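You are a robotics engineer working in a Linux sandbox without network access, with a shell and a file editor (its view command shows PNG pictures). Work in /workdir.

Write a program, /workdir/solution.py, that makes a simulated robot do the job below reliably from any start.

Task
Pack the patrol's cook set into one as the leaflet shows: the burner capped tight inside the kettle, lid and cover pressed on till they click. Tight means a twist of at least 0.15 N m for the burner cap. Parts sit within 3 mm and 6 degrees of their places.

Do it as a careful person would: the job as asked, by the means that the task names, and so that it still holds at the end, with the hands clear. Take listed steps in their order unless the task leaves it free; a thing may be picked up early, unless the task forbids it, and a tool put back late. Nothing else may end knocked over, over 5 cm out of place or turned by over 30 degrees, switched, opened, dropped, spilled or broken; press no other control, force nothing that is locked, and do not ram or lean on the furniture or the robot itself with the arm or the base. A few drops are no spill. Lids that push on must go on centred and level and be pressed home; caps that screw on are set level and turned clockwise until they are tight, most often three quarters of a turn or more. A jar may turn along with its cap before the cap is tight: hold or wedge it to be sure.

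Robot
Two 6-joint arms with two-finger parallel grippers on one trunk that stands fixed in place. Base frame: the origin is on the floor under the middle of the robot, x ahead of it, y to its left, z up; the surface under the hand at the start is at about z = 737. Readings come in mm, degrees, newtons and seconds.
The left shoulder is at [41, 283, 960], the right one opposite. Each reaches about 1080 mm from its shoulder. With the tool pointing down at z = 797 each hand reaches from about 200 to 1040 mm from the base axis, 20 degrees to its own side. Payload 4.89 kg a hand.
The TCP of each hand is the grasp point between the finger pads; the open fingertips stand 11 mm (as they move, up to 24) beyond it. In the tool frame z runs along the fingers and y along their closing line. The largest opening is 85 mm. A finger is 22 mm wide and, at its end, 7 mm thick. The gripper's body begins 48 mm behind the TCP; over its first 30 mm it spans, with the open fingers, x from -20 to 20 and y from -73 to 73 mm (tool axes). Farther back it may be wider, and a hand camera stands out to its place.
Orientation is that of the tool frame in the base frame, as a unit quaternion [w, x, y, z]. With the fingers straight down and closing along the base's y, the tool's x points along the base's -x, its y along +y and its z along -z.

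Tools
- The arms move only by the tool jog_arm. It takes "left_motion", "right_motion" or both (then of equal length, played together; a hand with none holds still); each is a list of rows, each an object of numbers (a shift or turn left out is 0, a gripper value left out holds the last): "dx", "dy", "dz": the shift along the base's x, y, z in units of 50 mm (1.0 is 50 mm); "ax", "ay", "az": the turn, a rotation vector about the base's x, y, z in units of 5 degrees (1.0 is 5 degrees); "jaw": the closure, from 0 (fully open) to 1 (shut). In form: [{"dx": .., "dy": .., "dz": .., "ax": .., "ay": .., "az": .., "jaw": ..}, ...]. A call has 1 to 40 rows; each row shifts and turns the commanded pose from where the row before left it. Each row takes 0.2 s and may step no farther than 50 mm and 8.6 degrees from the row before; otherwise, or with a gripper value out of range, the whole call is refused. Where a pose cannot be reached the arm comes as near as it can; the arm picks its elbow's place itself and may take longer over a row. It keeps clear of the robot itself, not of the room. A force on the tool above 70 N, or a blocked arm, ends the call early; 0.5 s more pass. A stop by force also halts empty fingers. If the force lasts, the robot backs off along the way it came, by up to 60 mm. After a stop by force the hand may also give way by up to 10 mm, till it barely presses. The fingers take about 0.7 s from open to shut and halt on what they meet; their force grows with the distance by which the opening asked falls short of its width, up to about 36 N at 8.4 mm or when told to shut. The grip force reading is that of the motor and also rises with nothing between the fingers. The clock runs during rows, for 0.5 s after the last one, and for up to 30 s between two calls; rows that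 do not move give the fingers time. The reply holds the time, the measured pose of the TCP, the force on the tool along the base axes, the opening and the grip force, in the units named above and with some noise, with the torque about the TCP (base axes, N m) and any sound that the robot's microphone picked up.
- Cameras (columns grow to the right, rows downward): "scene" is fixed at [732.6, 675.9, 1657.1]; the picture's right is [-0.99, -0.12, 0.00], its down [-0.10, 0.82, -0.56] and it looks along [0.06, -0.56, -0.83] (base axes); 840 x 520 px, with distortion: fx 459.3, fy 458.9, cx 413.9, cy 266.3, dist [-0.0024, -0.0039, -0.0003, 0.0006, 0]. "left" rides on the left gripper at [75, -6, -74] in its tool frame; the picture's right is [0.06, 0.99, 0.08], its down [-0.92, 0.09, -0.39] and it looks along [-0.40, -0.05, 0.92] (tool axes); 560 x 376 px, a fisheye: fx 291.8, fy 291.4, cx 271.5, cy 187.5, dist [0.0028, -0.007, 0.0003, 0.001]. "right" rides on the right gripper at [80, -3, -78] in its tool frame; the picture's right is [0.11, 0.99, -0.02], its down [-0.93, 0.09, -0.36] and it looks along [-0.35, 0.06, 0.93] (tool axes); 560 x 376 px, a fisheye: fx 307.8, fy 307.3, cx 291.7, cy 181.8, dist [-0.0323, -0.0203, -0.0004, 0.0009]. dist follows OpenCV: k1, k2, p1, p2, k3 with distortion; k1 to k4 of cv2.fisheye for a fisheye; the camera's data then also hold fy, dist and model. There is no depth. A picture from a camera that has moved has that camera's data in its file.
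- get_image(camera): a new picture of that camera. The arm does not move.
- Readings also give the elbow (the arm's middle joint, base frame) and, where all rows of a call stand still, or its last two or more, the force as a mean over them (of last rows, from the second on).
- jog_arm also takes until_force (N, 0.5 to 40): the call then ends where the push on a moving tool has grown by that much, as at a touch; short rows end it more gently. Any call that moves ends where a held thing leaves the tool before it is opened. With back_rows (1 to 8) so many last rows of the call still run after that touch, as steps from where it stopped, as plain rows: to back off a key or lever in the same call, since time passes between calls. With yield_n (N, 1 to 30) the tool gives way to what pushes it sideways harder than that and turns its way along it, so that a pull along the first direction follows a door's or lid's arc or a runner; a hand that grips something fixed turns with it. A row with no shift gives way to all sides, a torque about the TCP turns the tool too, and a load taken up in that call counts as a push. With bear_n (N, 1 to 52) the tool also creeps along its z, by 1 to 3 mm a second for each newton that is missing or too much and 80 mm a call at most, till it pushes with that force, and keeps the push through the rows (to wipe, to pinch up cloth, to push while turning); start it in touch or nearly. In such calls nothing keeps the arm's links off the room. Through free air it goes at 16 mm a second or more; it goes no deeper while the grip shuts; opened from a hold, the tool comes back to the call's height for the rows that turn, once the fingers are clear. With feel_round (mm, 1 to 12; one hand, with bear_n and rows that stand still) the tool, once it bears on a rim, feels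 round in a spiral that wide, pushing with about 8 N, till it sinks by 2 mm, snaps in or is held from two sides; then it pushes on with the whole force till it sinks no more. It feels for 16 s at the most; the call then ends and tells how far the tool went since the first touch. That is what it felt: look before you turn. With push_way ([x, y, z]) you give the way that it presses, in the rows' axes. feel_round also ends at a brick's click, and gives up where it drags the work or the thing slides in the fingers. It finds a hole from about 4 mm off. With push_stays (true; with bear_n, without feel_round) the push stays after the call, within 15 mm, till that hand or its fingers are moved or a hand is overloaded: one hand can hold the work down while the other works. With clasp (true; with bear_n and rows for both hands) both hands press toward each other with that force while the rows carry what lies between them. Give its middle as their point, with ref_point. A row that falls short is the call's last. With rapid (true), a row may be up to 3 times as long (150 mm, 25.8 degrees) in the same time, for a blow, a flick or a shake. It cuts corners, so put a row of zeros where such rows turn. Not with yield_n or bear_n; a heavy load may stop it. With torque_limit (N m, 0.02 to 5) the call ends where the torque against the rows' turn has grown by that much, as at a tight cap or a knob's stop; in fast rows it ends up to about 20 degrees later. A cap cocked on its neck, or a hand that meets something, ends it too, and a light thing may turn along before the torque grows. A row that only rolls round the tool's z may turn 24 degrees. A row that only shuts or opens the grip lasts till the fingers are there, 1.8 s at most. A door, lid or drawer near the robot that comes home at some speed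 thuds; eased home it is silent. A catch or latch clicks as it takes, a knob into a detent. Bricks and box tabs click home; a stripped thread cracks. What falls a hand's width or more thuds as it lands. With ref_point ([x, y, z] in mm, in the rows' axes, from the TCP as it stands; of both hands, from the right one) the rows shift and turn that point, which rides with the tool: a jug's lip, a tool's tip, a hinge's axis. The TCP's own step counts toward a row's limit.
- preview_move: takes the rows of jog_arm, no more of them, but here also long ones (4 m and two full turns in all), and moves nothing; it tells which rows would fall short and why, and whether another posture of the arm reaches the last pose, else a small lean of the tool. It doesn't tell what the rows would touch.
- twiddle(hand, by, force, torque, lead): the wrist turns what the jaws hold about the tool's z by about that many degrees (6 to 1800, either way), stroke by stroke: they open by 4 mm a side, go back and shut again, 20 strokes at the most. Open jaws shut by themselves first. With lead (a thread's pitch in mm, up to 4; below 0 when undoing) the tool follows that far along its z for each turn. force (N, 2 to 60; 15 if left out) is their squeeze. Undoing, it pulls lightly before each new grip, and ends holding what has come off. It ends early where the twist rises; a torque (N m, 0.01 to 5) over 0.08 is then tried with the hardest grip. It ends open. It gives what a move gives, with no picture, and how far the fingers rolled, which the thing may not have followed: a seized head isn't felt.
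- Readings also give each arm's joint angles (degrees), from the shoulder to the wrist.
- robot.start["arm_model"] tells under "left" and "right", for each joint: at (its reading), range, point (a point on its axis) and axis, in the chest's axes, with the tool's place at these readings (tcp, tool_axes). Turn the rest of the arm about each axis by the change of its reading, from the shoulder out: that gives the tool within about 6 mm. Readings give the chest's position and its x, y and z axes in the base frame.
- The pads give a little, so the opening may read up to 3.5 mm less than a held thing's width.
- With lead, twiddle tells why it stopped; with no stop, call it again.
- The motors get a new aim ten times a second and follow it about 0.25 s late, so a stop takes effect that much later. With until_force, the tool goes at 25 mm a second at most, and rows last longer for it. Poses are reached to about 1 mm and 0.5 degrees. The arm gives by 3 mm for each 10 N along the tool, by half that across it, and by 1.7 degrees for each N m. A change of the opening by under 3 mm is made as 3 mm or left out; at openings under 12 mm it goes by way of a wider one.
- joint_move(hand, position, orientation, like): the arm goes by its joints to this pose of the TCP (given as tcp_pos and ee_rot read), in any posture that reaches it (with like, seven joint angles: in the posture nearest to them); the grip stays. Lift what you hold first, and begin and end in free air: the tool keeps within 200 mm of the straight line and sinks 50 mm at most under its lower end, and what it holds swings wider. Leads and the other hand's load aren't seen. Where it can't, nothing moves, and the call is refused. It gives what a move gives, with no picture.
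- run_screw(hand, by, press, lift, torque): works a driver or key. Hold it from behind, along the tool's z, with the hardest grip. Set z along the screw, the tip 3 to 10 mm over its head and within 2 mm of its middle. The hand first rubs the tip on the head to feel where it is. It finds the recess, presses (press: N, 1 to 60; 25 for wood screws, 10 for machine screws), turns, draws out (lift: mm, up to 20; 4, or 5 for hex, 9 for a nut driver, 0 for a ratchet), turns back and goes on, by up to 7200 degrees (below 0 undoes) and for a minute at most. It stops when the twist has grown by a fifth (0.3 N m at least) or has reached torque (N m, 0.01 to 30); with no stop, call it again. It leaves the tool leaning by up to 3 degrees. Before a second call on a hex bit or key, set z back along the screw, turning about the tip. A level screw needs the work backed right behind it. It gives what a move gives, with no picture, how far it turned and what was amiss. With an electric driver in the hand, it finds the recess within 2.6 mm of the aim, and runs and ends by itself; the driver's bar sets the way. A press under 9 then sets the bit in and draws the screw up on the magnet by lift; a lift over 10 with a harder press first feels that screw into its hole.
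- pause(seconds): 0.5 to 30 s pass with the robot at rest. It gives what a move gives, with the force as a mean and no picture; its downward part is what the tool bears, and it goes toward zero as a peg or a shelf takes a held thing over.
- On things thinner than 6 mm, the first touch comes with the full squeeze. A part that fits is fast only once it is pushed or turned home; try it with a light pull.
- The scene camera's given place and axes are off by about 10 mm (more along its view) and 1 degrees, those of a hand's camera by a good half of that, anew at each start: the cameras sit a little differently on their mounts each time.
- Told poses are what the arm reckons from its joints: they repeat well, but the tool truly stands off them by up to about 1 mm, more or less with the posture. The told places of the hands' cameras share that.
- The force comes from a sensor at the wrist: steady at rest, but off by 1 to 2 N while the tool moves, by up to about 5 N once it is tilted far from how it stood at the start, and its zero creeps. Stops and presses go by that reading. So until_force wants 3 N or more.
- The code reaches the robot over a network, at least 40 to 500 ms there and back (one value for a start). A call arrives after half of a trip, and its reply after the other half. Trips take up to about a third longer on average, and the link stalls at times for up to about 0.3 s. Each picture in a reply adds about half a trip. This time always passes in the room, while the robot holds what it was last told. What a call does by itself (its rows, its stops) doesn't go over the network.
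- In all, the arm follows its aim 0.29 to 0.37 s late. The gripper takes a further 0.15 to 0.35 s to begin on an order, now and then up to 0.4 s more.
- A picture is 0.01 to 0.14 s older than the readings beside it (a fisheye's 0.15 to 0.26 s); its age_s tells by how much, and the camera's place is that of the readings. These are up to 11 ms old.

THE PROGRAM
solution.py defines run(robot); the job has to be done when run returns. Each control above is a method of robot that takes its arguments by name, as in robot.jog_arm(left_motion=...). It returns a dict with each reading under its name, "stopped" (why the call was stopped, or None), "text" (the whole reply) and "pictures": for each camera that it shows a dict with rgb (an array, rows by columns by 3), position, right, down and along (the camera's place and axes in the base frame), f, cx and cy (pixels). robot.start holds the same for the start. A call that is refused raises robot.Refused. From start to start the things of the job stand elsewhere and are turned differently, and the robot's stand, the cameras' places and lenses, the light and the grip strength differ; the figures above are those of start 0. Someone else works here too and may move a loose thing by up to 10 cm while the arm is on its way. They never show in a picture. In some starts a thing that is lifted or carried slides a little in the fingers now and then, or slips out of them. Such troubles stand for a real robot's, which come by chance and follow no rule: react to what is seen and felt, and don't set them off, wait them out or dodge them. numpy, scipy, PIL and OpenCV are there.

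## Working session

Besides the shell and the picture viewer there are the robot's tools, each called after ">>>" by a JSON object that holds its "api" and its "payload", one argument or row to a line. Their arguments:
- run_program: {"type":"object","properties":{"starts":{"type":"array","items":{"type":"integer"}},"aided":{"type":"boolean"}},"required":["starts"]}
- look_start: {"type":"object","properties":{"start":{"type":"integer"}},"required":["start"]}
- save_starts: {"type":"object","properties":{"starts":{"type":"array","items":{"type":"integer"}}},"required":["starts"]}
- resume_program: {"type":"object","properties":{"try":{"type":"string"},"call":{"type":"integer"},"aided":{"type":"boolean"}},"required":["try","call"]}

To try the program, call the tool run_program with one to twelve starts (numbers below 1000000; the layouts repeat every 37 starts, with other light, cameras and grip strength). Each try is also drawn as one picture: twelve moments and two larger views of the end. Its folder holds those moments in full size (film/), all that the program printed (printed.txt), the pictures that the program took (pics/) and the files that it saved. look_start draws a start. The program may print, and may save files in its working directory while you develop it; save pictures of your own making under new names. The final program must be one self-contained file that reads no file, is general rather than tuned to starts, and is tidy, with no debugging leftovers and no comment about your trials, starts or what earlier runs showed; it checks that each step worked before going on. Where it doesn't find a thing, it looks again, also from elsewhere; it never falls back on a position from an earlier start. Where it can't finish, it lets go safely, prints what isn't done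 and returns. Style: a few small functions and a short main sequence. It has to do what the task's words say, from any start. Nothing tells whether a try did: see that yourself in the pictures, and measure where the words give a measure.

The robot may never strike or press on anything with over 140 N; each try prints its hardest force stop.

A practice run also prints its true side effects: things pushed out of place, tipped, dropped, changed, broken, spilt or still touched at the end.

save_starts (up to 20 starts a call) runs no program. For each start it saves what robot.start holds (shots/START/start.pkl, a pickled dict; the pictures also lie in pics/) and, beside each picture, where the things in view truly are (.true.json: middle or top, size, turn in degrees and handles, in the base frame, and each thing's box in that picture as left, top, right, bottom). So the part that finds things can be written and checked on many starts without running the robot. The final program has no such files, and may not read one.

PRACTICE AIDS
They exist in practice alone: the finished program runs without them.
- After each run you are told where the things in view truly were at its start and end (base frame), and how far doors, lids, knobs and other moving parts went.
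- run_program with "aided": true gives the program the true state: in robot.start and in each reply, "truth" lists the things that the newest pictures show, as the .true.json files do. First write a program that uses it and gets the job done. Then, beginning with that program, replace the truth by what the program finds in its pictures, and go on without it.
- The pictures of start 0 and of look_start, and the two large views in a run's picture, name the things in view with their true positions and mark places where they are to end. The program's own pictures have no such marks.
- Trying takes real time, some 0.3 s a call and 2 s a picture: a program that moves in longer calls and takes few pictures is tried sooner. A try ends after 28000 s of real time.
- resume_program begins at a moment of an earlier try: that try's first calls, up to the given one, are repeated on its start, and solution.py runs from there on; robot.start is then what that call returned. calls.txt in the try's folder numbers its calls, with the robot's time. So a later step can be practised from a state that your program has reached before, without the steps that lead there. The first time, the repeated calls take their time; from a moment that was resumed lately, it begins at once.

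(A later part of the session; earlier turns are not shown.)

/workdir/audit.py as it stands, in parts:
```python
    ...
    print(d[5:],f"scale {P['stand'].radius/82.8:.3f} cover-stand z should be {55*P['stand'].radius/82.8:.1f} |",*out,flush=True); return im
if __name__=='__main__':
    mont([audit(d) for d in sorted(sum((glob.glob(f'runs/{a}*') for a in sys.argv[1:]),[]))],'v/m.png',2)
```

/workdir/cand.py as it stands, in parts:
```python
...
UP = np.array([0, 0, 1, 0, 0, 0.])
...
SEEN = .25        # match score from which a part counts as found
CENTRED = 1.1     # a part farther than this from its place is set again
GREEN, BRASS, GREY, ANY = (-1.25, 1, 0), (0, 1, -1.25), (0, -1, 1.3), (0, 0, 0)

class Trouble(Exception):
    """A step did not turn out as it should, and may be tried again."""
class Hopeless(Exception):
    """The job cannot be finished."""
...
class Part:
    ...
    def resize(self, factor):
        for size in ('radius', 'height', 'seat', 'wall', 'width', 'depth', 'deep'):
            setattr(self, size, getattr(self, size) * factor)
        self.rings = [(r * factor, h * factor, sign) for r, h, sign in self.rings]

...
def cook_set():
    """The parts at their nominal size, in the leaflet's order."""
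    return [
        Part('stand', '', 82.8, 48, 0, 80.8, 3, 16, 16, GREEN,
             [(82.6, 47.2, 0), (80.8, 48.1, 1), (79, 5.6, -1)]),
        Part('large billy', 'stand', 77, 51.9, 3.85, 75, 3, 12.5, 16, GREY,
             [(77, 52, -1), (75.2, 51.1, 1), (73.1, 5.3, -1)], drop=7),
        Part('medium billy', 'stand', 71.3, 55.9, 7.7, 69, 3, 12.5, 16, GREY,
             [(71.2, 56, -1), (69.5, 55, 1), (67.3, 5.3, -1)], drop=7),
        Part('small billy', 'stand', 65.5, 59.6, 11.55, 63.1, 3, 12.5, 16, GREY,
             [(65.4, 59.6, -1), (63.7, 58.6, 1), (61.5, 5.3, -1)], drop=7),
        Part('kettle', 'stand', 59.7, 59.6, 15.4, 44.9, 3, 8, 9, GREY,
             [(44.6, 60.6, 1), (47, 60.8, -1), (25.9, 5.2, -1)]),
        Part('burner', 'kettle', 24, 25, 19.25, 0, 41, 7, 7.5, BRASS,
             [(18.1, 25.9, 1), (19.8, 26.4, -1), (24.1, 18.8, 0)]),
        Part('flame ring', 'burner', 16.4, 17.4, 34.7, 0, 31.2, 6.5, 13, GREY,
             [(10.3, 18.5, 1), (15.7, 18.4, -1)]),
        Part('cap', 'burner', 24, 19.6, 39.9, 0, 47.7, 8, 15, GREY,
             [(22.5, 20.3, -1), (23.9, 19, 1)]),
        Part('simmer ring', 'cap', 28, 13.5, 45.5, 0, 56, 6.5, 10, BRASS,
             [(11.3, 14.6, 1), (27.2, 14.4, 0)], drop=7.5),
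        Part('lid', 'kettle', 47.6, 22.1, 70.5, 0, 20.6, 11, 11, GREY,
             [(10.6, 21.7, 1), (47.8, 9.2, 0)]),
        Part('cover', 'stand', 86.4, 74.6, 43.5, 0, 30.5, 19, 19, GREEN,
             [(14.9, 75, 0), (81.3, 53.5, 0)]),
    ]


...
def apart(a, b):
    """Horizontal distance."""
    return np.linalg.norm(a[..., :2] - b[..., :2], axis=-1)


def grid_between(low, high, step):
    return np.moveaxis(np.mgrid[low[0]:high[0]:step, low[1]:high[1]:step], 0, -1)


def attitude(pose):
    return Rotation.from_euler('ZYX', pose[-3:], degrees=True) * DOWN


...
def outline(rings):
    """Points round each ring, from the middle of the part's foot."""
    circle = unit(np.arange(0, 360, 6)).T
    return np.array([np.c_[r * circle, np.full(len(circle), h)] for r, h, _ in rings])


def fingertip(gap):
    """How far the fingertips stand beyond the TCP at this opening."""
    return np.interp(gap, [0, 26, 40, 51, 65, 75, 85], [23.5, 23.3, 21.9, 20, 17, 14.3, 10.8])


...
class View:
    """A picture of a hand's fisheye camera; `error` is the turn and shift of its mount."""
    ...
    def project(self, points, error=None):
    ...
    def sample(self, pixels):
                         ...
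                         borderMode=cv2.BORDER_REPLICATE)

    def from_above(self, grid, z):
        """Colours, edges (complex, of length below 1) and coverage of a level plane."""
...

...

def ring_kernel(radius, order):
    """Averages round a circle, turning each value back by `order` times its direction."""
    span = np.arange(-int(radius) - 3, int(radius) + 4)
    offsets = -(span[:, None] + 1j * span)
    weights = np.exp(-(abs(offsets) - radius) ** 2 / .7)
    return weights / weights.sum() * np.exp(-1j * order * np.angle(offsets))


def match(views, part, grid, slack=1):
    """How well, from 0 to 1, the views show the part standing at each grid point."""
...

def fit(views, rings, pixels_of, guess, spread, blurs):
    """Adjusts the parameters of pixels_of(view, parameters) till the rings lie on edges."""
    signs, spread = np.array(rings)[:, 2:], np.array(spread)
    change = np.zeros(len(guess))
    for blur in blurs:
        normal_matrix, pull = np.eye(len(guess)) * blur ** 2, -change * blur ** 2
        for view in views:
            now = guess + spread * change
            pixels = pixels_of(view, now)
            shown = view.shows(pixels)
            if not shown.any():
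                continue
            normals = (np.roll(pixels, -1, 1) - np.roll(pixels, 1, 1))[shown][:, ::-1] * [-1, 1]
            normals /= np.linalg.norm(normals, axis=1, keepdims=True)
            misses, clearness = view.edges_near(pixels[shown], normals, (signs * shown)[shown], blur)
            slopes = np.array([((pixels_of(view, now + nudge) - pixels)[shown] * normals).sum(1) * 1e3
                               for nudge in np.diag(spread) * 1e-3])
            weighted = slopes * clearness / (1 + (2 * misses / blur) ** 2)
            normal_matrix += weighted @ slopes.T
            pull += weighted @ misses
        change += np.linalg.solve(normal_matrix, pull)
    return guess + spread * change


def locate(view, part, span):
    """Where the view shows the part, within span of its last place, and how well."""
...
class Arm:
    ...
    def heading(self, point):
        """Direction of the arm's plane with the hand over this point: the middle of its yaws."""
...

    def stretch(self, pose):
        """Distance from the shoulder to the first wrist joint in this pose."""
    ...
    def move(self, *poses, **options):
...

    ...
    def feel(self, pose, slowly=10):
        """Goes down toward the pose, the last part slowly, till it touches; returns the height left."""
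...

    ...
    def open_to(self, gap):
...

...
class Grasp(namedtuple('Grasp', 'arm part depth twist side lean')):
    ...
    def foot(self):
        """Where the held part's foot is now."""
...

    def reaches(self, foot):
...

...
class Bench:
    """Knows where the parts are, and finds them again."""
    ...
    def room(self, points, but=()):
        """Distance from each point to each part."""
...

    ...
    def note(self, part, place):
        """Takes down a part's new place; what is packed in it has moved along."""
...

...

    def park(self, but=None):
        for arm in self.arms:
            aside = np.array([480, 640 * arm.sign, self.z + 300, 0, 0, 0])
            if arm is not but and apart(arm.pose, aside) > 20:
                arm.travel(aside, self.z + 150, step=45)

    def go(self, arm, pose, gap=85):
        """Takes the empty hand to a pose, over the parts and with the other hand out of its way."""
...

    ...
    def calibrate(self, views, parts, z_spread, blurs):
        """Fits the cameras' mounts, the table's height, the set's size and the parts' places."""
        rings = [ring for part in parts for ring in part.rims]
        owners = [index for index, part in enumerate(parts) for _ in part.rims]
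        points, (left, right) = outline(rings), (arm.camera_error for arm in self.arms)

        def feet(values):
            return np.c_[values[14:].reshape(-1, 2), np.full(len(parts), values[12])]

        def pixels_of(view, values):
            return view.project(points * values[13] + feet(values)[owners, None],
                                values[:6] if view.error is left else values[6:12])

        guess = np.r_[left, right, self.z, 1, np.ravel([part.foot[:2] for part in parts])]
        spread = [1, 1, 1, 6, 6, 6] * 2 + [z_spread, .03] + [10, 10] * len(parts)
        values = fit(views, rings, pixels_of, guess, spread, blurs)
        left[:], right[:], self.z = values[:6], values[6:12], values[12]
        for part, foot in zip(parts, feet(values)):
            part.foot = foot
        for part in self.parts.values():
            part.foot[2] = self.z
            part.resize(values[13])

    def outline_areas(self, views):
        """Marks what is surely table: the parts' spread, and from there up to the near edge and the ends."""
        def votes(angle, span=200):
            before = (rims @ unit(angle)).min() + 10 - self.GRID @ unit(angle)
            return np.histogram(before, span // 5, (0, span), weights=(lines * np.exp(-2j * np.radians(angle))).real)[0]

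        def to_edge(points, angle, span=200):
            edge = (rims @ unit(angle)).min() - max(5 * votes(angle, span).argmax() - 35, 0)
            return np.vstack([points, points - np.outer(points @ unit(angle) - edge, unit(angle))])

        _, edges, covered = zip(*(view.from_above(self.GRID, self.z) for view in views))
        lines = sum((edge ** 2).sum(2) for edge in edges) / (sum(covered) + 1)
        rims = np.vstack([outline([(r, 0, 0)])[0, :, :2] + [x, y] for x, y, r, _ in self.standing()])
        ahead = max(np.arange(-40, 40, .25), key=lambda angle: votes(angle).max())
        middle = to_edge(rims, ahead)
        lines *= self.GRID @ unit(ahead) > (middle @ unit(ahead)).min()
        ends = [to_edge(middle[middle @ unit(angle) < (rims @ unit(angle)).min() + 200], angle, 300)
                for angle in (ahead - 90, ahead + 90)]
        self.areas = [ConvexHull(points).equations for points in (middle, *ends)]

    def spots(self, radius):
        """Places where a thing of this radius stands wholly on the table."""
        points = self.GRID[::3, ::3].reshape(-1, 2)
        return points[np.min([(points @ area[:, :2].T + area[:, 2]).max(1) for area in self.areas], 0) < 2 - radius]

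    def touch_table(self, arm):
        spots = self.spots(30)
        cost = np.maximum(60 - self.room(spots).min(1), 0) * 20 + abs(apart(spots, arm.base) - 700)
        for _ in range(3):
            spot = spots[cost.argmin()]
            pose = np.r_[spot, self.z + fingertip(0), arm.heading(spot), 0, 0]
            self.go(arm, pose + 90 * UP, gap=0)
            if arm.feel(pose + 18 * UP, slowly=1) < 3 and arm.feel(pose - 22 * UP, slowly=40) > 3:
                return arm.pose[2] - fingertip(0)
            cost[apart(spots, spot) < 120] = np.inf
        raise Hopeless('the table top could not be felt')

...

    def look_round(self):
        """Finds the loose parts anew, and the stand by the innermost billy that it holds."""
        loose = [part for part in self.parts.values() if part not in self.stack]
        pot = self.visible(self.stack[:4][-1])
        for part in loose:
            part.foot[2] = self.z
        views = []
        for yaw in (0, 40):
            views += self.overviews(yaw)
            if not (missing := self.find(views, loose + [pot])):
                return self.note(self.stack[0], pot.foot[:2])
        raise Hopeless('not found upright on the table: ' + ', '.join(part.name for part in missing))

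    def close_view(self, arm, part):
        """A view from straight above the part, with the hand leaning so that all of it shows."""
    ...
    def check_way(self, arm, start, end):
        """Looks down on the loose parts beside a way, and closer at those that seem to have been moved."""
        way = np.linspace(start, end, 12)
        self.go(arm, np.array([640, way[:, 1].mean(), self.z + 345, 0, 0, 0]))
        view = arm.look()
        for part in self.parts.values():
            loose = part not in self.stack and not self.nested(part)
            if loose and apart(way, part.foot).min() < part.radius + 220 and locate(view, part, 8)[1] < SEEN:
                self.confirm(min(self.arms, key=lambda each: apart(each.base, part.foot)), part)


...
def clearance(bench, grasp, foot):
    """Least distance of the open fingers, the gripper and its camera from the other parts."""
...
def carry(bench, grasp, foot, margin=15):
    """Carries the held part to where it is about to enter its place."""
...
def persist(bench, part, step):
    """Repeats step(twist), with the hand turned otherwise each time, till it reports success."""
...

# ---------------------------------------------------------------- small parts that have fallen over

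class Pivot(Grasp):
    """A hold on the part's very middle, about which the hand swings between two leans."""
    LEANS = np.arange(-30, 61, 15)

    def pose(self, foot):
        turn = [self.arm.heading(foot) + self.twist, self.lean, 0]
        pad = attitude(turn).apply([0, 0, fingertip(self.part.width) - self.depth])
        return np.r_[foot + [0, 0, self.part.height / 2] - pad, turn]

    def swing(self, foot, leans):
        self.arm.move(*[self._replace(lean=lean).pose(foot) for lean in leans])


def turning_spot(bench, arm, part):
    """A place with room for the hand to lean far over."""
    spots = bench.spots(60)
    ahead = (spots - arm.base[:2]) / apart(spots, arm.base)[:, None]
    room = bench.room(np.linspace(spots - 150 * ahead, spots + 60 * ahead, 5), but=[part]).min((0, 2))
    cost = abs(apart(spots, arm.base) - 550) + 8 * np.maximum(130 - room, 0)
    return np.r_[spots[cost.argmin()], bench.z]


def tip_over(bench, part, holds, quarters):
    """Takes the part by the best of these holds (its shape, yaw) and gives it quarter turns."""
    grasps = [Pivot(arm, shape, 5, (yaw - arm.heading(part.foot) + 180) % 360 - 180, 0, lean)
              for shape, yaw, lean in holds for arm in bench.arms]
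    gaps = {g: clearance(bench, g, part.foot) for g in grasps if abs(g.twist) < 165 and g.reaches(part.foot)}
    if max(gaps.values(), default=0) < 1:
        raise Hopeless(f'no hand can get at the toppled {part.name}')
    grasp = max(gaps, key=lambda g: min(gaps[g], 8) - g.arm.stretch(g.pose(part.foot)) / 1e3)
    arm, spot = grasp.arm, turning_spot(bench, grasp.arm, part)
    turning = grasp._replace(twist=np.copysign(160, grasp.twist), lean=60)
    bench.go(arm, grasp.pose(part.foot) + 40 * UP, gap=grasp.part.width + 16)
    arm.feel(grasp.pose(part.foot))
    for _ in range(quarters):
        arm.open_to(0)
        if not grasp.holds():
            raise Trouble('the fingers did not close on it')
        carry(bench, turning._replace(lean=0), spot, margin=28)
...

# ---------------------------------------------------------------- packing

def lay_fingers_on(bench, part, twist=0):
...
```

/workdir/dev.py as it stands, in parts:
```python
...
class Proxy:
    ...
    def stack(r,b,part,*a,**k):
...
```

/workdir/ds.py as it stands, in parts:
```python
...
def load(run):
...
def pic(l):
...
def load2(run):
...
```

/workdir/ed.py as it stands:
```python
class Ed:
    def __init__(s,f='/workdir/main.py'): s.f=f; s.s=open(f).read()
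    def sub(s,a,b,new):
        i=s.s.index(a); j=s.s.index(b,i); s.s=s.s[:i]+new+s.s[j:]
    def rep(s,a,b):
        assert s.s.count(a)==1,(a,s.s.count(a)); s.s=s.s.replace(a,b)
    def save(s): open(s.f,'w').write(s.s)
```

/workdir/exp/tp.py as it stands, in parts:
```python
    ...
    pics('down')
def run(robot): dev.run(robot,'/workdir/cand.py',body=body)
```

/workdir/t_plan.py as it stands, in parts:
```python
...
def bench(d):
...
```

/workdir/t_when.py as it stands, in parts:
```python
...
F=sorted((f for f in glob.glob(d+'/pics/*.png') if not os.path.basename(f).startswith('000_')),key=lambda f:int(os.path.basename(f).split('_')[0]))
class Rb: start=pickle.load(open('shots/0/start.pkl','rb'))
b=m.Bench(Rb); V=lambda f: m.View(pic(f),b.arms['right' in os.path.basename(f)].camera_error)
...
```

View /workdir/v/m.png

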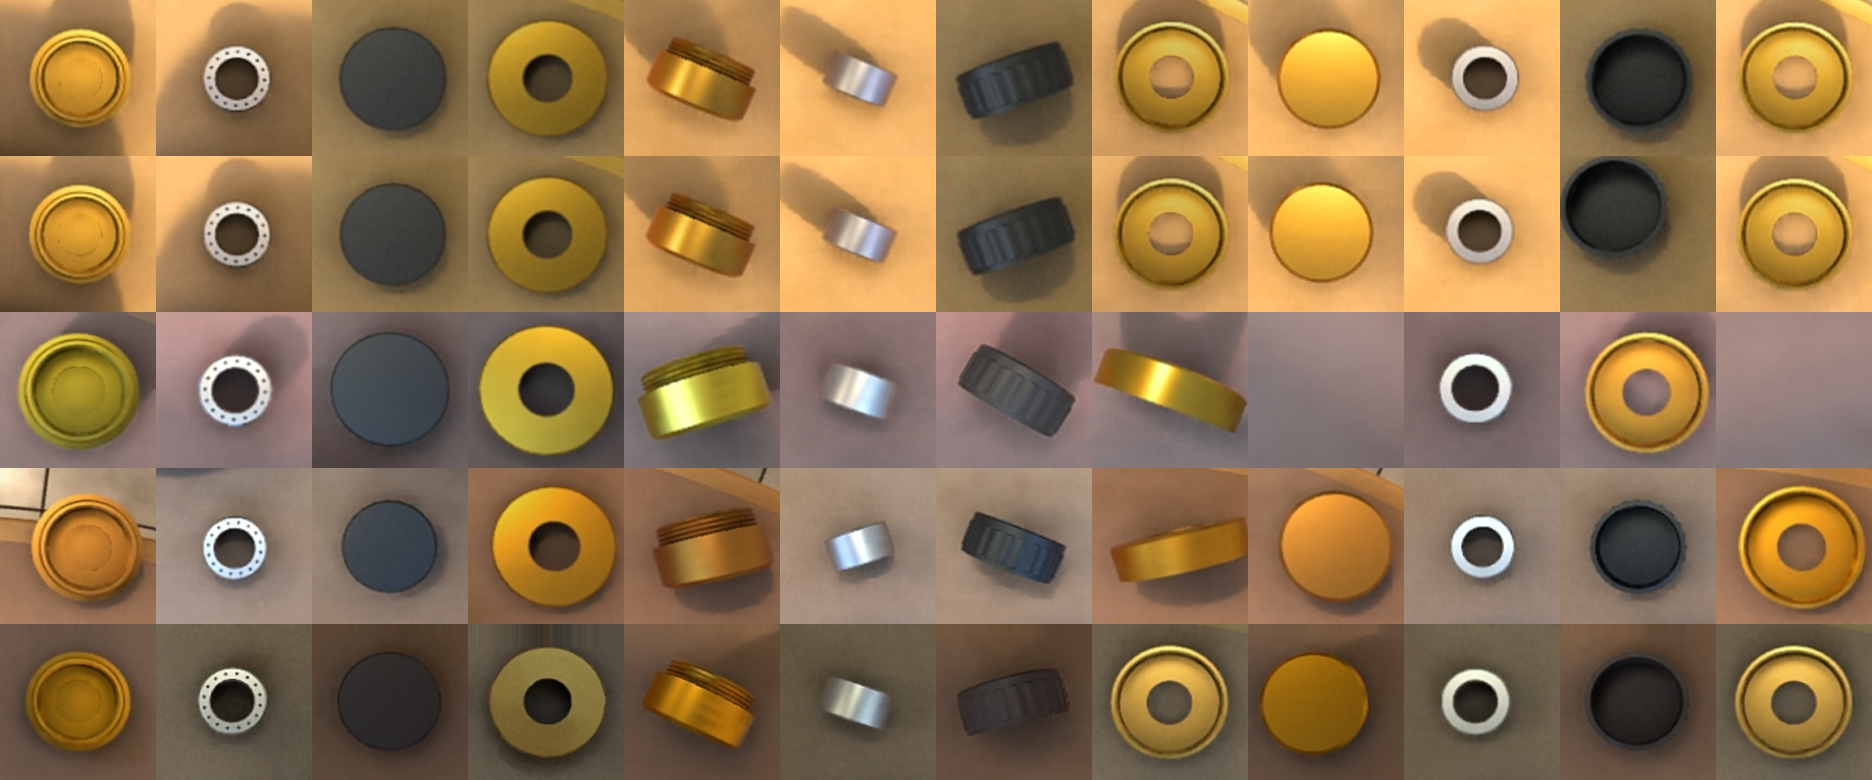

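```bash
cd /workdir && cat > t_lie.py <<'E'
import sys,numpy as np,cv2,json,pickle,cand as m
from dataclasses import replace
from ds import load2,pic
from scipy.signal import fftconvolve
np.set_printoptions(precision=2,suppress=True,linewidth=200)
YAWS=np.arange(0,180,12)
def match_lying(views,part,grid):
    span=np.arange(-40,41,grid[1,0,0]-grid[0,0,0]); pairs=[]
    for across,along,height,yaw in((part.height/2,part.radius,1.6,0),(part.radius,part.height/2,1.1,90)):
        turns=np.exp(-1j*np.radians(YAWS+yaw))[:,None,None]; off=(span[:,None]+1j*span)*turns
        w=np.exp(-(abs(off.real)-across)**2/3)*(abs(off.imag)<.8*along)
        _,edges,cov=zip(*(v.from_above(grid,part.foot[2]+height*part.radius) for v in views))
        lines=sum((e**2).sum(2) for e in edges)/np.maximum(sum(cov)+.2,1)
        pairs.append(fftconvolve((lines*turns**2).real,w/w.sum((1,2),keepdims=True),'same',axes=(1,2)))
    return np.sqrt(np.maximum(pairs,0).prod(0))
BAND={'burner':(18.9,26),'flame ring':(13,18.4),'cap':(19.5,20),'simmer ring':(24,14)}
def rough(v,p,xy,k):
    r,h=BAND[p.name]; o=m.outline([((r+d)*k,h*k,0) for d in(-1,0,1)])+[*xy,p.foot[2]]
    s=v.sample(v.project(o)).sum(2); return np.abs(np.gradient(s)).sum(0).mean()/(s.mean()+30), np.abs(np.diff(s,axis=0)).mean()/(s.mean()+30), np.abs(np.diff(s[1])).mean()/(s.mean()+30)
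class Rb: start=pickle.load(open('shots/0/start.pkl','rb'))
if __name__=='__main__':
  for r in sys.argv[2:]:
    L=load2('runs/'+r); V=lambda l: m.View(pic(l),np.array(l['cal']['err'])); c=L[-1]['cal']; b=m.Bench(Rb); b.z=c['z']; Y=json.load(open(f'runs/{r}/yaws.json'))
    for p in b.parts.values(): p.resize(c['scale'])
    print(r)
    for tag in('up','side','down'):
        over=[l for l in L if l['ctx'][:1]==[tag+' over']]; views=[V(l) for l in over]
        for n in BAND:
            cl=[l for l in L if l['ctx'][:1]==[tag+' close '+n]]
            for k,p in b.parts.items(): p.foot=np.array(cl[0]['cal']['feet'][k])
            p=b.parts[n]; t=p.foot.copy(); rim=replace(p,rings=[(.98*p.radius,p.height,0)])
            if sys.argv[1]=='g':
                free=b.room(b.GRID,but=[p]).min(-1)>5; far=m.apart(b.GRID,t)>45; out=[]
                for s in(m.match(views,p,b.GRID),m.match(views,rim,b.GRID),match_lying(views,p,b.GRID).max(0)):
                    s=s*free; out.append(f'{s[~far].max():.2f} d{m.apart(b.GRID[~far][s[~far].argmax()],t):2.0f} (else {s[far].max():.2f} {b.GRID[far][s[far].argmax()].astype(int)})'.ljust(34))
                print(' ',tag.ljust(4),n.ljust(11),*out)
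            else:
                out=[]
                for l in cl:
                    v=V(l); xy,s=m.locate(v,rim,15); g=m.grid_between(t-55,t+55,1.); q=match_lying([v],p,g); k,i,j=np.unravel_index(q.argmax(),q.shape)
                    out.append(f'up {m.locate(v,p,15)[1]:.2f} rim {s:.2f} rough {np.array(rough(v,p,xy,c["scale"]))*100} lie {q.max():.2f}'.ljust(58)+(f'{g[i,j]-t[:2]} {(YAWS[k]-Y[n]+90)%180-90:.0f}' if tag=='side' else '').ljust(14))
                print(' ',tag.ljust(4),n.ljust(11),*out)
E
python3 t_lie.py c 038_start144 040_start126 041_start149 042_start120; time python3 t_lie.py g 038_start144 040_start126 041_start149 042_start120 | grep -v "^  up"
```

```text
038_start144
  up   burner      up 0.50 rim 0.70 rough [24.94 31.46  3.21] lie 0.36                      up 0.49 rim 0.70 rough [27.17 33.76  3.39] lie 0.34                     
  up   flame ring  up 0.80 rim 0.79 rough [17.63 12.27 23.17] lie 0.34                      up 0.79 rim 0.79 rough [17.52 12.15 22.81] lie 0.35                     
  up   cap         up 0.44 rim 0.74 rough [2.09 1.15 1.89] lie 0.31                         up 0.44 rim 0.73 rough [2.29 1.26 1.69] lie 0.32                        
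  up   simmer ring up 0.75 rim 0.75 rough [2.87 1.01 2.07] lie 0.31                         up 0.76 rim 0.76 rough [2.91 1.03 2.15] lie 0.32                        
  side burner      up 0.20 rim 0.40 rough [10.34  5.09  5.43] lie 0.51       [0. 1.] 3      up 0.20 rim 0.43 rough [9.21 4.21 6.22] lie 0.52          [0. 1.] 3     
  side flame ring  up 0.14 rim 0.45 rough [9.64 6.25 3.87] lie 0.47          [1. 1.] -4     up 0.13 rim 0.49 rough [10.75  7.11  4.08] lie 0.49       [0. 1.] -4    
  side cap         up 0.25 rim 0.47 rough [9.68 5.38 5.1 ] lie 0.53          [0. 0.] -5     up 0.24 rim 0.46 rough [8.27 4.43 4.91] lie 0.52          [0. 0.] -5    
  side simmer ring up 0.67 rim 0.75 rough [34.72 34.68  5.15] lie 0.28       [-48.   5.] 18 up 0.69 rim 0.76 rough [33.5  31.38  4.93] lie 0.31       [-23.  -1.] 18
  down burner      up 0.37 rim 0.79 rough [2.22 0.74 1.6 ] lie 0.39                         up 0.37 rim 0.78 rough [2.51 0.84 1.78] lie 0.42                        
  down flame ring  up 0.76 rim 0.79 rough [2.14 1.26 1.11] lie 0.39                         up 0.79 rim 0.79 rough [1.78 1.05 0.91] lie 0.38                        
  down cap         up 0.36 rim 0.75 rough [24.78 20.64  7.02] lie 0.24                      up 0.36 rim 0.75 rough [21.7  18.37  5.46] lie 0.25                     
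  down simmer ring up 0.66 rim 0.76 rough [33.09 33.35  4.73] lie 0.30                      up 0.70 rim 0.75 rough [35.74 33.22  5.3 ] lie 0.30                     
040_start126
  up   burner      up 0.60 rim 0.77 rough [22.76 27.48  2.86] lie 0.34                      up 0.59 rim 0.76 rough [20.25 23.83  3.14] lie 0.35                     
  up   flame ring  up 0.80 rim 0.79 rough [16.65 11.68 21.97] lie 0.36                      up 0.80 rim 0.79 rough [16.04 10.9  22.17] lie 0.36                     
  up   cap         up 0.47 rim 0.64 rough [1.28 0.61 0.82] lie 0.24                         up 0.44 rim 0.59 rough [1.24 0.52 0.82] lie 0.20                        
  up   simmer ring up 0.79 rim 0.81 rough [1.96 0.58 1.45] lie 0.25                         up 0.79 rim 0.81 rough [2.16 0.68 1.54] lie 0.27                        
  side burner      up 0.19 rim 0.34 rough [14.66  8.32  9.35] lie 0.54       [1. 0.] 4      up 0.19 rim 0.33 rough [14.    8.01  8.13] lie 0.54       [1. 0.] 4     
  side flame ring  up 0.16 rim 0.41 rough [11.53  7.06  5.09] lie 0.50       [2. 4.] 3      up 0.15 rim 0.42 rough [12.85  8.03  5.46] lie 0.48       [-2. -3.] 3   
  side cap         up 0.16 rim 0.30 rough [7.72 3.99 4.69] lie 0.57          [0. 1.] 2      up 0.16 rim 0.30 rough [6.53 3.22 4.75] lie 0.55          [-1.  1.] 2   
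  side simmer ring up 0.13 rim 0.20 rough [5.62 1.83 4.29] lie 0.43          [-1.  0.] 7    up 0.18 rim 0.23 rough [7.19 3.24 5.56] lie 0.44          [-1.  0.] 7   
  down burner      up -0.46 rim -0.46 rough [0.9  0.31 0.64] lie 0.03                       up -0.44 rim -0.42 rough [0.94 0.35 0.67] lie 0.06                      
  down flame ring  up 0.83 rim 0.81 rough [1.4  0.96 0.7 ] lie 0.37                         up 0.83 rim 0.82 rough [0.87 0.6  0.43] lie 0.38                        
  down cap         up -0.02 rim 0.15 rough [16.52  8.61 10.28] lie 0.33                     up -0.01 rim 0.09 rough [17.19  8.66 10.3 ] lie 0.31                    
  down simmer ring up -0.43 rim -0.42 rough [0.74 0.31 0.55] lie 0.03                       up -0.37 rim -0.36 rough [0.65 0.25 0.59] lie 0.04                      
041_start149
  up   burner      up 0.52 rim 0.63 rough [24.21 19.75  7.6 ] lie 0.37                      up 0.52 rim 0.66 rough [24.14 28.03  2.93] lie 0.34                     
  up   flame ring  up 0.81 rim 0.80 rough [15.38 10.53 21.03] lie 0.35                      up 0.81 rim 0.80 rough [15.93 11.33 21.66] lie 0.34                     
  up   cap         up 0.48 rim 0.74 rough [1.79 1.02 1.28] lie 0.31                         up 0.49 rim 0.73 rough [1.7  0.96 1.28] lie 0.30                        
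  up   simmer ring up 0.77 rim 0.80 rough [2.52 0.76 1.85] lie 0.25                         up 0.77 rim 0.80 rough [2.41 0.69 1.87] lie 0.26                        
  side burner      up 0.22 rim 0.47 rough [12.1   8.13  7.56] lie 0.51       [0. 3.] 2      up 0.22 rim 0.50 rough [12.52  7.91  6.36] lie 0.54       [-1.  3.] 2   
  side flame ring  up 0.16 rim 0.53 rough [13.43  8.5   5.65] lie 0.54       [0. 1.] -1     up 0.15 rim 0.52 rough [16.76 11.73  5.27] lie 0.55       [0. 1.] -1    
  side cap         up 0.19 rim 0.37 rough [11.61  7.66  5.65] lie 0.63       [0. 0.] -2     up 0.20 rim 0.38 rough [12.55  7.29  5.96] lie 0.63       [0. 0.] -2    
  side simmer ring up 0.19 rim 0.35 rough [5.05 2.64 2.87] lie 0.55          [2. 5.] 3      up 0.21 rim 0.35 rough [4.83 2.51 2.94] lie 0.55          [2. 4.] 3     
  down burner      up 0.35 rim 0.76 rough [2.38 0.84 1.66] lie 0.39                         up 0.35 rim 0.76 rough [2.12 0.65 1.58] lie 0.41                        
  down flame ring  up 0.82 rim 0.81 rough [1.3  0.77 0.74] lie 0.37                         up 0.82 rim 0.81 rough [0.63 0.48 0.37] lie 0.38                        
  down cap         up 0.38 rim 0.76 rough [31.28 27.4   6.94] lie 0.25                      up 0.38 rim 0.75 rough [36.06 34.61  7.32] lie 0.25                     
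  down simmer ring up 0.71 rim 0.78 rough [20.42 16.43  4.38] lie 0.30                      up 0.72 rim 0.77 rough [17.14 12.9   5.12] lie 0.29                     
042_start120
  up   burner      up 0.60 rim 0.77 rough [20.82 24.62  3.09] lie 0.31                      up 0.56 rim 0.75 rough [22.27 26.66  3.21] lie 0.29                     
  up   flame ring  up 0.81 rim 0.80 rough [18.49 13.38 25.36] lie 0.35                      up 0.80 rim 0.79 rough [19.42 13.5  26.74] lie 0.35                     
  up   cap         up 0.39 rim 0.57 rough [1.41 0.83 0.97] lie 0.22                         up 0.40 rim 0.57 rough [1.38 0.82 1.21] lie 0.22                        
  up   simmer ring up 0.81 rim 0.79 rough [2.14 1.08 1.44] lie 0.25                         up 0.85 rim 0.76 rough [2.45 1.15 1.75] lie 0.22                        
  side burner      up 0.18 rim 0.31 rough [13.51  7.71  8.27] lie 0.50       [0. 0.] -4     up 0.19 rim 0.31 rough [13.95  7.83  8.31] lie 0.50       [0. 0.] -4    
  side flame ring  up 0.17 rim 0.43 rough [17.22 10.38  7.77] lie 0.49       [3. 2.] -2     up 0.16 rim 0.43 rough [16.47 10.2   7.11] lie 0.47       [3. 2.] -2    
  side cap         up 0.13 rim 0.25 rough [7.69 4.9  4.35] lie 0.39          [-1. -1.] -2   up 0.13 rim 0.24 rough [6.04 3.46 3.46] lie 0.40          [-1. -1.] -2  
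  side simmer ring up 0.74 rim 0.76 rough [31.39 30.93  5.8 ] lie 0.22       [14.  6.] 34   up 0.76 rim 0.78 rough [31.43 30.82  5.3 ] lie 0.22       [-12.  -1.] 22
  down burner      up 0.33 rim 0.78 rough [1.68 0.67 1.19] lie 0.33                         up 0.33 rim 0.78 rough [1.65 0.66 1.13] lie 0.34                        
  down flame ring  up 0.82 rim 0.81 rough [2.27 1.18 1.4 ] lie 0.38                         up 0.82 rim 0.81 rough [1.95 1.1  1.12] lie 0.38                        
  down cap         up 0.30 rim 0.60 rough [21.27 20.77  3.8 ] lie 0.23                      up 0.28 rim 0.60 rough [22.39 17.77  5.67] lie 0.19                     
  down simmer ring up 0.74 rim 0.76 rough [31.59 30.29  6.24] lie 0.23                      up 0.76 rim 0.76 rough [32.13 28.07  6.27] lie 0.21                     
038_start144
  side burner      0.18 d 5 (else 0.31 [ 585 -180])   0.46 d 3 (else 0.48 [ 585 -180])   0.51 d 3 (else 0.47 [387 382])    
  side flame ring  0.10 d10 (else 0.25 [385 382])     0.34 d 4 (else 0.47 [387 380])     0.53 d 3 (else 0.50 [385 380])    
  side cap         0.32 d 2 (else 0.22 [ 542 -737])   0.63 d 2 (else 0.46 [1190 -167])   0.54 d 5 (else 0.47 [412  42])    
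  side simmer ring 0.36 d 2 (else 0.30 [1055  -15])   0.80 d 2 (else 0.46 [1190 -272])   0.29 d 9 (else 0.54 [ 427 -502])  
  down burner      0.43 d 2 (else 0.27 [1192 -275])   0.76 d 2 (else 0.48 [1187 -272])   0.30 d 4 (else 0.46 [ 472 -717])  
  down flame ring  0.67 d 2 (else 0.25 [385 382])     0.78 d 2 (else 0.48 [387 382])     0.39 d 7 (else 0.52 [385 380])    
  down cap         0.37 d 2 (else 0.22 [ 542 -737])   0.74 d 1 (else 0.47 [1190 -165])   0.30 d 2 (else 0.47 [385 387])    
  down simmer ring 0.35 d 2 (else 0.32 [1055  -15])   0.81 d 2 (else 0.48 [1190 -272])   0.29 d 9 (else 0.55 [ 427 -500])  
040_start126
  side burner      0.25 d 6 (else 0.13 [1020    0])   0.56 d 2 (else 0.39 [1020    7])   0.49 d 2 (else 0.52 [435 605])    
  side flame ring  0.16 d 5 (else 0.23 [1197   47])   0.41 d 3 (else 0.40 [ 370 -435])   0.52 d 3 (else 0.47 [ 430 -800])  
  side cap         0.17 d 2 (else 0.21 [ 337 -742])   0.33 d 1 (else 0.37 [935 280])     0.52 d 2 (else 0.55 [432 607])    
  side simmer ring 0.22 d10 (else 0.20 [1022   -2])   0.35 d 8 (else 0.36 [1032    7])   0.27 d 1 (else 0.59 [435 602])    
  down burner      -0.43 d43 (else 0.14 [1017    0])  -0.42 d42 (else 0.39 [1020    7])  0.04 d29 (else 0.54 [435 602])    
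  down flame ring  0.86 d 5 (else 0.22 [1197   47])   0.90 d 5 (else 0.40 [ 367 -437])   0.39 d 2 (else 0.44 [ 362 -630])  
  down cap         -0.00 d34 (else 0.39 [ 645 -500])  -0.00 d34 (else 0.80 [ 647 -502])  0.11 d35 (else 0.56 [432 607])    
  down simmer ring -0.50 d45 (else 0.20 [1022   -2])  -0.47 d45 (else 0.36 [1032    7])  0.04 d45 (else 0.58 [435 592])    
041_start149
  side burner      0.20 d14 (else 0.17 [ 927 -485])   0.36 d11 (else 0.44 [1025 -227])   0.36 d 6 (else 0.48 [ 357 -785])  
  side flame ring  0.14 d 5 (else 0.24 [1187 -437])   0.49 d 4 (else 0.44 [1102 -352])   0.54 d 3 (else 0.45 [ 385 -650])  
  side cap         0.31 d 4 (else 0.22 [1182 -612])   0.61 d 4 (else 0.38 [1185 -612])   0.69 d 4 (else 0.48 [ 402 -542])  
  side simmer ring 0.27 d22 (else 0.25 [ 932 -485])   0.40 d 7 (else 0.51 [ 935 -487])   0.40 d 5 (else 0.60 [1150 -575])  
  down burner      0.46 d 2 (else 0.17 [ 927 -480])   0.75 d 2 (else 0.43 [ 925 -480])   0.30 d 4 (else 0.50 [ 357 -787])  
  down flame ring  0.83 d 0 (else 0.25 [1197 -595])   0.89 d 0 (else 0.43 [1102 -352])   0.40 d 3 (else 0.48 [ 385 -650])  
  down cap         0.40 d 4 (else 0.21 [1182 -612])   0.76 d 2 (else 0.37 [1095 -357])   0.39 d 4 (else 0.46 [ 380 -642])  
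  down simmer ring 0.46 d 2 (else 0.26 [ 935 -487])   0.80 d 2 (else 0.51 [ 935 -487])   0.30 d12 (else 0.54 [1150 -572])  
042_start120
  side burner      0.16 d 8 (else 0.32 [ 697 -292])   0.29 d 3 (else 0.51 [ 697 -290])   0.38 d 3 (else 0.46 [ 425 -530])  
  side flame ring  0.19 d 7 (else 0.23 [1197 -107])   0.42 d11 (else 0.37 [ 337 -522])   0.48 d 4 (else 0.43 [ 420 -640])  
  side cap         0.17 d 3 (else 0.19 [ 387 -777])   0.34 d 3 (else 0.37 [ 357 -672])   0.36 d 4 (else 0.47 [ 425 -532])  
  side simmer ring 0.53 d 3 (else 0.25 [1192 -215])   0.80 d 1 (else 0.49 [1185 -220])   0.25 d 8 (else 0.51 [ 380 -727])  
  down burner      0.53 d 5 (else 0.16 [670 730])     0.87 d 7 (else 0.39 [1120 -382])   0.37 d 7 (else 0.46 [ 425 -530])  
  down flame ring  0.81 d 4 (else 0.21 [1197 -105])   0.86 d 3 (else 0.37 [ 337 -522])   0.38 d 5 (else 0.43 [365 170])    
  down cap         0.32 d 3 (else 0.20 [ 550 -817])   0.66 d 2 (else 0.36 [ 357 -672])   0.23 d 5 (else 0.46 [ 425 -532])  
  down simmer ring 0.51 d 1 (else 0.23 [1182 -227])   0.79 d 1 (else 0.50 [1185 -220])   0.26 d15 (else 0.49 [ 422 -535])  
real	3m0.417s
user	2m57.573s
sys	0m12.403s
```

```bash
cd /workdir && cp main.py cand.py && python3 - <<'E'
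from ed import Ed
e=Ed('/workdir/cand.py')
e.rep('''GREEN, BRASS''','''AXES = np.arange(0, 180, 12)   # directions tried for a part that lies on its side
SMOOTH_TOP = {'burner': False, 'flame ring': False, 'cap': True, 'simmer ring': True}   # unlike the underside
GREEN, BRASS''')
e.rep('''def fit(views,''','''def match_lying(views, part, grid):
    """Like match, for each of the AXES: a part on its side shows two pairs of straight edges."""
    span, pairs = np.arange(-40, 41, grid[1, 0, 0] - grid[0, 0, 0]), []
    sizes = part.height / 2, part.radius
    for (across, along), height, yaws in ((sizes, 1.6, AXES), (sizes[::-1], 1.1, AXES + 90)):
        turns = np.exp(-1j * np.radians(yaws))[:, None, None]
        offsets = (span[:, None] + 1j * span) * turns
        weights = np.exp(-(abs(offsets.real) - across) ** 2 / 3) * (abs(offsets.imag) < .8 * along)
        lines = (mean_edges(views, grid, part.foot[2] + height * part.radius) * turns ** 2).real
        pairs.append(fftconvolve(lines, weights / weights.sum((1, 2), keepdims=True), 'same', axes=(1, 2)))
    return np.sqrt(np.maximum(pairs, 0).prod(0))


def fit(views,''')
e.rep('''def ring_kernel(''','''def mean_edges(views, grid, z):
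    """The edges that the views agree on in a level plane, as complex numbers of twice their angle."""
    _, edges, covered = zip(*(view.from_above(grid, z) for view in views))
    return sum((edge ** 2).sum(2) for edge in edges) / (sum(covered) + 1 - 1 / len(views) + 1e-9)


def ring_kernel(''')
e.rep('''        _, edges, covered = zip(*(view.from_above(self.GRID, self.z) for view in views))
        lines = sum((edge ** 2).sum(2) for edge in edges) / (sum(covered) + 1)
''','''        lines = mean_edges(views, self.GRID, self.z)
''')
e.sub('''    def spots(self''','''    def touch_table''','''    def inside(self, points):
        """How far each point lies inside what is surely table."""
        return -np.min([(points @ area[:, :2].T + area[:, 2]).max(-1) for area in self.areas], 0)

    def spots(self, radius):
        """Places where a thing of this radius stands wholly on the table."""
        points = self.GRID[::3, ::3].reshape(-1, 2)
        return points[self.inside(points) > radius - 2]

''')
e.rep('''    def look_round(self):
        """Finds the loose parts anew, and the stand by the innermost billy that it holds."""
        loose = [part for part in self.parts.values() if part not in self.stack]
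''','''    def look_round(self, but=None):
        """Finds the loose parts anew, and the stand by the innermost billy in it; returns the views."""
        loose = [part for part in self.parts.values() if part not in (*self.stack, but)]
''')
e.rep('''                return self.note(self.stack[0], pot.foot[:2])
''','''                self.note(self.stack[0], pot.foot[:2])
                return views
''')
e.rep('''    def park(self''','''    def nearest_arm(self, part):
        return min(self.arms, key=lambda arm: apart(arm.base, part.foot))

    def park(self''')
e.rep('min(self.arms, key=lambda each: apart(each.base, part.foot)), part)','self.nearest_arm(part), part)')
e.rep('''            part.foot = foot
        raise
''','''            part.foot = foot
        elif part.name in SMOOTH_TOP:
            set_upright(bench, part)
        raise
''')
e.rep('''# ---------------------------------------------------------------- packing
''','''# ---------------------------------------------------------------- small parts that have fallen

class Pivot(Grasp):
    """A hold on the part's very middle, about which the hand can swing."""

    def pose(self, foot):
        turn = [self.arm.heading(foot) + self.twist, self.lean, 0]
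        pad = attitude(turn).apply([0, 0, fingertip(self.part.width) - self.depth])
        return np.r_[foot + [0, 0, self.part.height / 2] - pad, turn]

    def swing(self, foot, start, end):
        self.arm.move(*[self._replace(lean=lean).pose(foot) for lean in np.linspace(start, end, 7)])


def find_fallen(bench, views, part, grid):
    """Notes where the part is; returns the direction of its axis if it lies on its side, else None."""
    rim = replace(part, rings=[(.98 * part.radius, part.height, 0)])
    scores = np.array([*match_lying(views, part, grid), .75 * match(views, rim, grid)])
    scores *= (bench.room(grid, but=[part]).min(-1) > 5) & (bench.inside(grid) > -20)
    if scores.max() < SEEN:
        raise Trouble('it was not seen after its fall')
    kind, row, column = np.unravel_index(scores.argmax(), scores.shape)
    bench.note(part, grid[row, column])
    return [*AXES, None][kind]


def top_is_up(view, part):
    band = outline([(share * part.radius, part.height + 1, 0) for share in (.76, .81, .86)])
    shades = view.sample(view.project(band + part.foot)).sum(2)
    return SMOOTH_TOP[part.name] == (np.abs(np.gradient(shades)).mean() < .035 * (shades.mean() + 30))


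def turning_spot(bench, arm, part):
    """A place well in from the table's edges, with room for the hand to lean both ways."""
    spots = bench.spots(50)
    distance = apart(spots, arm.base)
    ahead = (spots - arm.base[:2]) / distance[:, None]
    room = bench.room(np.linspace(spots - 150 * ahead, spots + 60 * ahead, 5), but=[part]).min((0, 2))
    merit = np.minimum(room, bench.inside(spots)) * (room > 90) * (abs(distance - 660) < 200)
    if not merit.any():
        raise Hopeless(f'there is no room to turn the {part.name} over')
    return np.r_[spots[merit.argmax()], bench.z]


def choose_pivot(bench, part, axis):
    """A hold across the part; else one by its faces, which serves to get it away from a neighbour."""
    if axis is None:
        holds = [(replace(part, width=2 * part.radius), yaw, -30) for yaw in range(0, 360, 10)]
    else:
        across, faces = (replace(part, width=width, height=2 * part.radius) for width in (2 * part.radius, part.height))
        holds = [(across, axis + yaw, -30) for yaw in (0, 180)]
        holds += [(faces, axis + yaw, lean) for yaw in (-90, 90) for lean in (0, 25, -25)]
    grasps = [Pivot(arm, shape, 5, (yaw - arm.heading(part.foot) + 180) % 360 - 180, 0, lean)
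              for shape, yaw, lean in holds for arm in bench.arms]
    gaps = {grasp: gap for grasp in grasps if abs(grasp.twist) < 165 and grasp.reaches(part.foot)
            and (gap := clearance(bench, grasp, part.foot)) > 1}
    if not gaps:
        raise Hopeless(f'no hand can get at the fallen {part.name}')
    return max(gaps, key=lambda grasp: (grasp.part.width, min(gaps[grasp], 12),
                                        -grasp.arm.stretch(grasp.pose(part.foot))))


def tip_over(bench, part, axis):
    """Gives the part a quarter turn, or two if it stands on its head."""
    grasp = choose_pivot(bench, part, axis)
    arm, spot = grasp.arm, turning_spot(bench, grasp.arm, part)
    turning = grasp._replace(twist=np.copysign(160, grasp.twist), lean=60)
    bench.go(arm, grasp.pose(part.foot) + 40 * UP, gap=grasp.part.width + 16)
    arm.feel(grasp.pose(part.foot))
    for _ in range(2 if axis is None else 1):
        arm.open_to(0)
        if not grasp.holds():
            raise Trouble('the fingers did not close on it')
        carry(bench, turning._replace(lean=0), spot, margin=25)
        turning.swing(spot + [0, 0, 29], 0, 60)
        arm.feel(turning.pose(spot - [0, 0, 25]), slowly=1)
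        arm.open_to(grasp.part.width + 10)
        turning.swing(turning.foot() + [0, 0, 1], 60, -30)


def set_upright(bench, part):
    """Finds a part that has fallen, and tips it over till it stands as it should."""
    def step(_):
        find_fallen(bench, bench.look_round(but=part), part, bench.GRID)
        view = bench.close_view(bench.nearest_arm(part), part)
        axis = find_fallen(bench, [view], part, grid_between(part.foot - 50, part.foot + 50, 1.))
        return axis is None and top_is_up(view, part) or tip_over(bench, part, axis)

    part.foot[2] = bench.z
    persist(bench, part, step)


# ---------------------------------------------------------------- packing
''')
e.save()
E
cat > t_fall.py <<'E'
import sys,glob,re,numpy as np,json,pickle,cand as m
from dataclasses import replace
from ds import load2,pic
np.set_printoptions(precision=2,suppress=True,linewidth=200)
class Rb: start=pickle.load(open('shots/0/start.pkl','rb'))
V=lambda l: m.View(pic(l),np.array(l['cal']['err']))
def scores(b,views,p,grid):
    rim=replace(p,rings=[(.98*p.radius,p.height,0)]); s=np.array([m.match_lying(views,p,grid).max(0),.75*m.match(views,rim,grid)])
    return s*((b.room(grid,but=[p]).min(-1)>5)&(b.inside(grid)>-20))
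def rough(v,p):
    s=v.sample(v.project(m.outline([(k*p.radius,p.height+1,0) for k in(.76,.81,.86)])+p.foot)).sum(2); return np.abs(np.gradient(s)).mean()/(s.mean()+30)
def test(b,views,cl,p,tag):
    t=p.foot.copy(); far=m.apart(b.GRID,t)>45; s=scores(b,views,p,b.GRID); q=s.max(0)
    out=f'{s[:,~far].max(1)} d{m.apart(b.GRID[~far][q[~far].argmax()],t):2.0f} else {s[:,far].max(1)} {b.GRID[far][q[far].argmax()].astype(int)}'.ljust(48)
    for l in cl:
        v=V(l)
        try: a=m.find_fallen(b,[v],p,m.grid_between(t-50,t+50,1.)); out+=f'| {a if a is not None else "UP" if m.top_is_up(v,p) else "DOWN"} {100*rough(v,p):.1f} '
        except m.Trouble: out+='| none '
    print(' ',tag.ljust(4),p.name.ljust(11),out,flush=True)
for r in sys.argv[1:]:
    L=load2('runs/'+r); c=L[-1]['cal']; b=m.Bench(Rb); b.z=c['z']; b.areas=list(np.load(f'runs/030_{r[4:]}/area.npz').values())
    for p in b.parts.values(): p.resize(c['scale'])
    print(r)
    for tag in('up','side','down'):
        views=[V(l) for l in L if l['ctx'][:1]==[tag+' over']]; last=[l for l in L if l['ctx'][:1]==[tag+' close simmer ring']][0]
        for n in m.SMOOTH_TOP:
            for k,p in b.parts.items(): p.foot=np.array(last['cal']['feet'][k])
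            test(b,views,[l for l in L if l['ctx'][:1]==[tag+' close '+n]],b.parts[n],tag)
E
(python3 t_fall.py 039_start144 040_start126 > v/a.txt &  python3 t_fall.py 041_start149 042_start120 > v/b.txt; wait); cat v/a.txt v/b.txt
```

```text
039_start144
  up   burner      [0.25 0.45] d 2 else [0.23 0.14] [ 452 -662]    | UP 11.5 | UP 12.7 
  up   flame ring  [0.36 0.62] d 1 else [0.21 0.03] [715 630]      | UP 8.5 | UP 8.4 
  up   cap         [0.22 0.58] d 1 else [0.23 0.  ] [ 452 -665]    | UP 1.1 | UP 1.2 
  up   simmer ring [0.21 0.59] d 0 else [0.24 0.21] [720 602]      | UP 1.6 | UP 1.5 
  side burner      [0.41 0.36] d 3 else [0.27 0.18] [ 567 -485]    | 144 5.4 | 144 4.8 
  side flame ring  [0.45 0.26] d 4 else [0.22 0.05] [717 627]      | 120 3.7 | 120 3.2 
  side cap         [0.45 0.47] d 2 else [0.25 0.01] [ 565 -482]    | 36 4.0 | 36 4.0 
  side simmer ring [0.25 0.61] d 1 else [0.24 0.21] [ 462 -647]    | DOWN 11.8 | DOWN 11.4 
  down burner      [0.28 0.57] d 1 else [0.25 0.27] [ 567 -607]    | DOWN 1.9 | DOWN 2.0 
  down flame ring  [0.35 0.56] d 2 else [0.23 0.16] [ 615 -440]    | DOWN 0.9 | DOWN 0.7 
  down cap         [0.27 0.56] d18 else [0.25 0.02] [ 452 -665]    | DOWN 10.8 | DOWN 11.0 
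  down simmer ring [0.26 0.61] d 1 else [0.26 0.34] [752 517]      | DOWN 11.4 | DOWN 12.5 
040_start126
  up   burner      [0.28 0.54] d 2 else [0.22 0.  ] [487 695]      | UP 11.1 | UP 8.6 
  up   flame ring  [0.39 0.63] d 2 else [0.23 0.14] [677 340]      | UP 8.1 | UP 8.0 
  up   cap         [0.18 0.55] d 1 else [0.22 0.16] [487 687]      | UP 0.7 | UP 0.7 
  up   simmer ring [0.19 0.58] d 0 else [0.27 0.  ] [480 697]      | UP 1.0 | UP 1.1 
  side burner      [0.38 0.42] d 2 else [ 0.27 -0.  ] [545 172]    | 60 6.6 | 60 6.5 
  side flame ring  [0.46 0.31] d 3 else [0.31 0.24] [535 197]      | 156 5.9 | 156 5.1 
  side cap         [0.47 0.25] d 2 else [0.27 0.22] [545 172]      | 168 4.1 | 168 3.6 
  side simmer ring [0.24 0.26] d 8 else [0.26 0.09] [490 695]      | 156 2.3 | 156 2.7 
  down burner      [ 0.03 -0.31] d29 else [0.32 0.02] [ 642 -495]  | none | none 
  down flame ring  [0.35 0.67] d 5 else [0.38 0.31] [ 655 -507]    | DOWN 0.6 | DOWN 0.3 
  down cap         [0.33 0.01] d 4 else [0.27 0.6 ] [ 647 -502]    | 168 5.4 | 0 3.0 
  down simmer ring [ 0.04 -0.36] d45 else [0.26 0.09] [480 697]    | none | none 
041_start149
  up   burner      [0.19 0.38] d 2 else [0.3  0.12] [ 377 -682]    | UP 15.9 | UP 11.6 
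  up   flame ring  [0.35 0.64] d 0 else [0.32 0.32] [ 380 -680]    | UP 7.7 | UP 8.0 
  up   cap         [0.21 0.56] d 1 else [0.3  0.24] [ 487 -165]    | UP 1.0 | UP 0.9 
  up   simmer ring [0.25 0.64] d 1 else [0.31 0.14] [ 407 -592]    | UP 1.3 | UP 1.3 
  side burner      [0.32 0.27] d 6 else [0.3  0.12] [ 422 -487]    | 24 5.2 | 24 5.2 
  side flame ring  [0.46 0.37] d 3 else [0.28 0.31] [ 382 -680]    | 0 5.9 | 0 6.2 
  side cap         [0.56 0.46] d 4 else [0.31 0.25] [ 487 -165]    | 120 5.0 | 120 4.9 
  side simmer ring [0.36 0.3 ] d 5 else [0.31 0.14] [ 407 -592]    | 12 2.8 | 12 2.6 
  down burner      [0.27 0.56] d 2 else [0.29 0.12] [ 377 -682]    | DOWN 1.3 | DOWN 1.2 
  down flame ring  [0.34 0.67] d 0 else [0.3  0.32] [ 380 -680]    | DOWN 0.6 | DOWN 0.4 
  down cap         [0.31 0.57] d 2 else [0.29 0.25] [ 487 -165]    | DOWN 21.2 | DOWN 15.4 
  down simmer ring [0.27 0.6 ] d 2 else [0.31 0.14] [ 407 -592]    | DOWN 8.0 | DOWN 8.8 
042_start120
  up   burner      [0.26 0.52] d 4 else [0.18 0.11] [765 500]      | UP 7.6 | UP 8.9 
  up   flame ring  [0.34 0.64] d 1 else [0.23 0.12] [990 330]      | UP 9.4 | UP 9.6 
  up   cap         [0.19 0.48] d 2 else [0.17 0.11] [765 505]      | UP 0.8 | UP 0.7 
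  up   simmer ring [0.29 0.66] d 2 else [0.24 0.13] [767 502]      | UP 1.1 | UP 1.3 
  side burner      [0.34 0.22] d 3 else [0.17 0.13] [765 500]      | 168 5.8 | 168 6.2 
  side flame ring  [0.41 0.31] d 4 else [0.23 0.13] [990 327]      | 132 6.8 | 132 6.2 
  side cap         [0.33 0.25] d 4 else [0.17 0.11] [765 505]      | 12 2.7 | 12 2.8 
  side simmer ring [0.23 0.6 ] d 1 else [0.24 0.18] [765 502]      | DOWN 11.3 | DOWN 12.6 
  down burner      [0.33 0.65] d 7 else [0.18 0.13] [ 690 -557]    | DOWN 1.0 | DOWN 0.9 
  down flame ring  [0.33 0.65] d 3 else [0.23 0.11] [990 330]      | DOWN 1.2 | DOWN 0.8 
  down cap         [0.21 0.5 ] d 2 else [0.18 0.11] [792 462]      | DOWN 11.2 | DOWN 11.7 
  down simmer ring [0.23 0.59] d 1 else [0.22 0.17] [767 500]      | DOWN 11.4 | DOWN 12.2 
```

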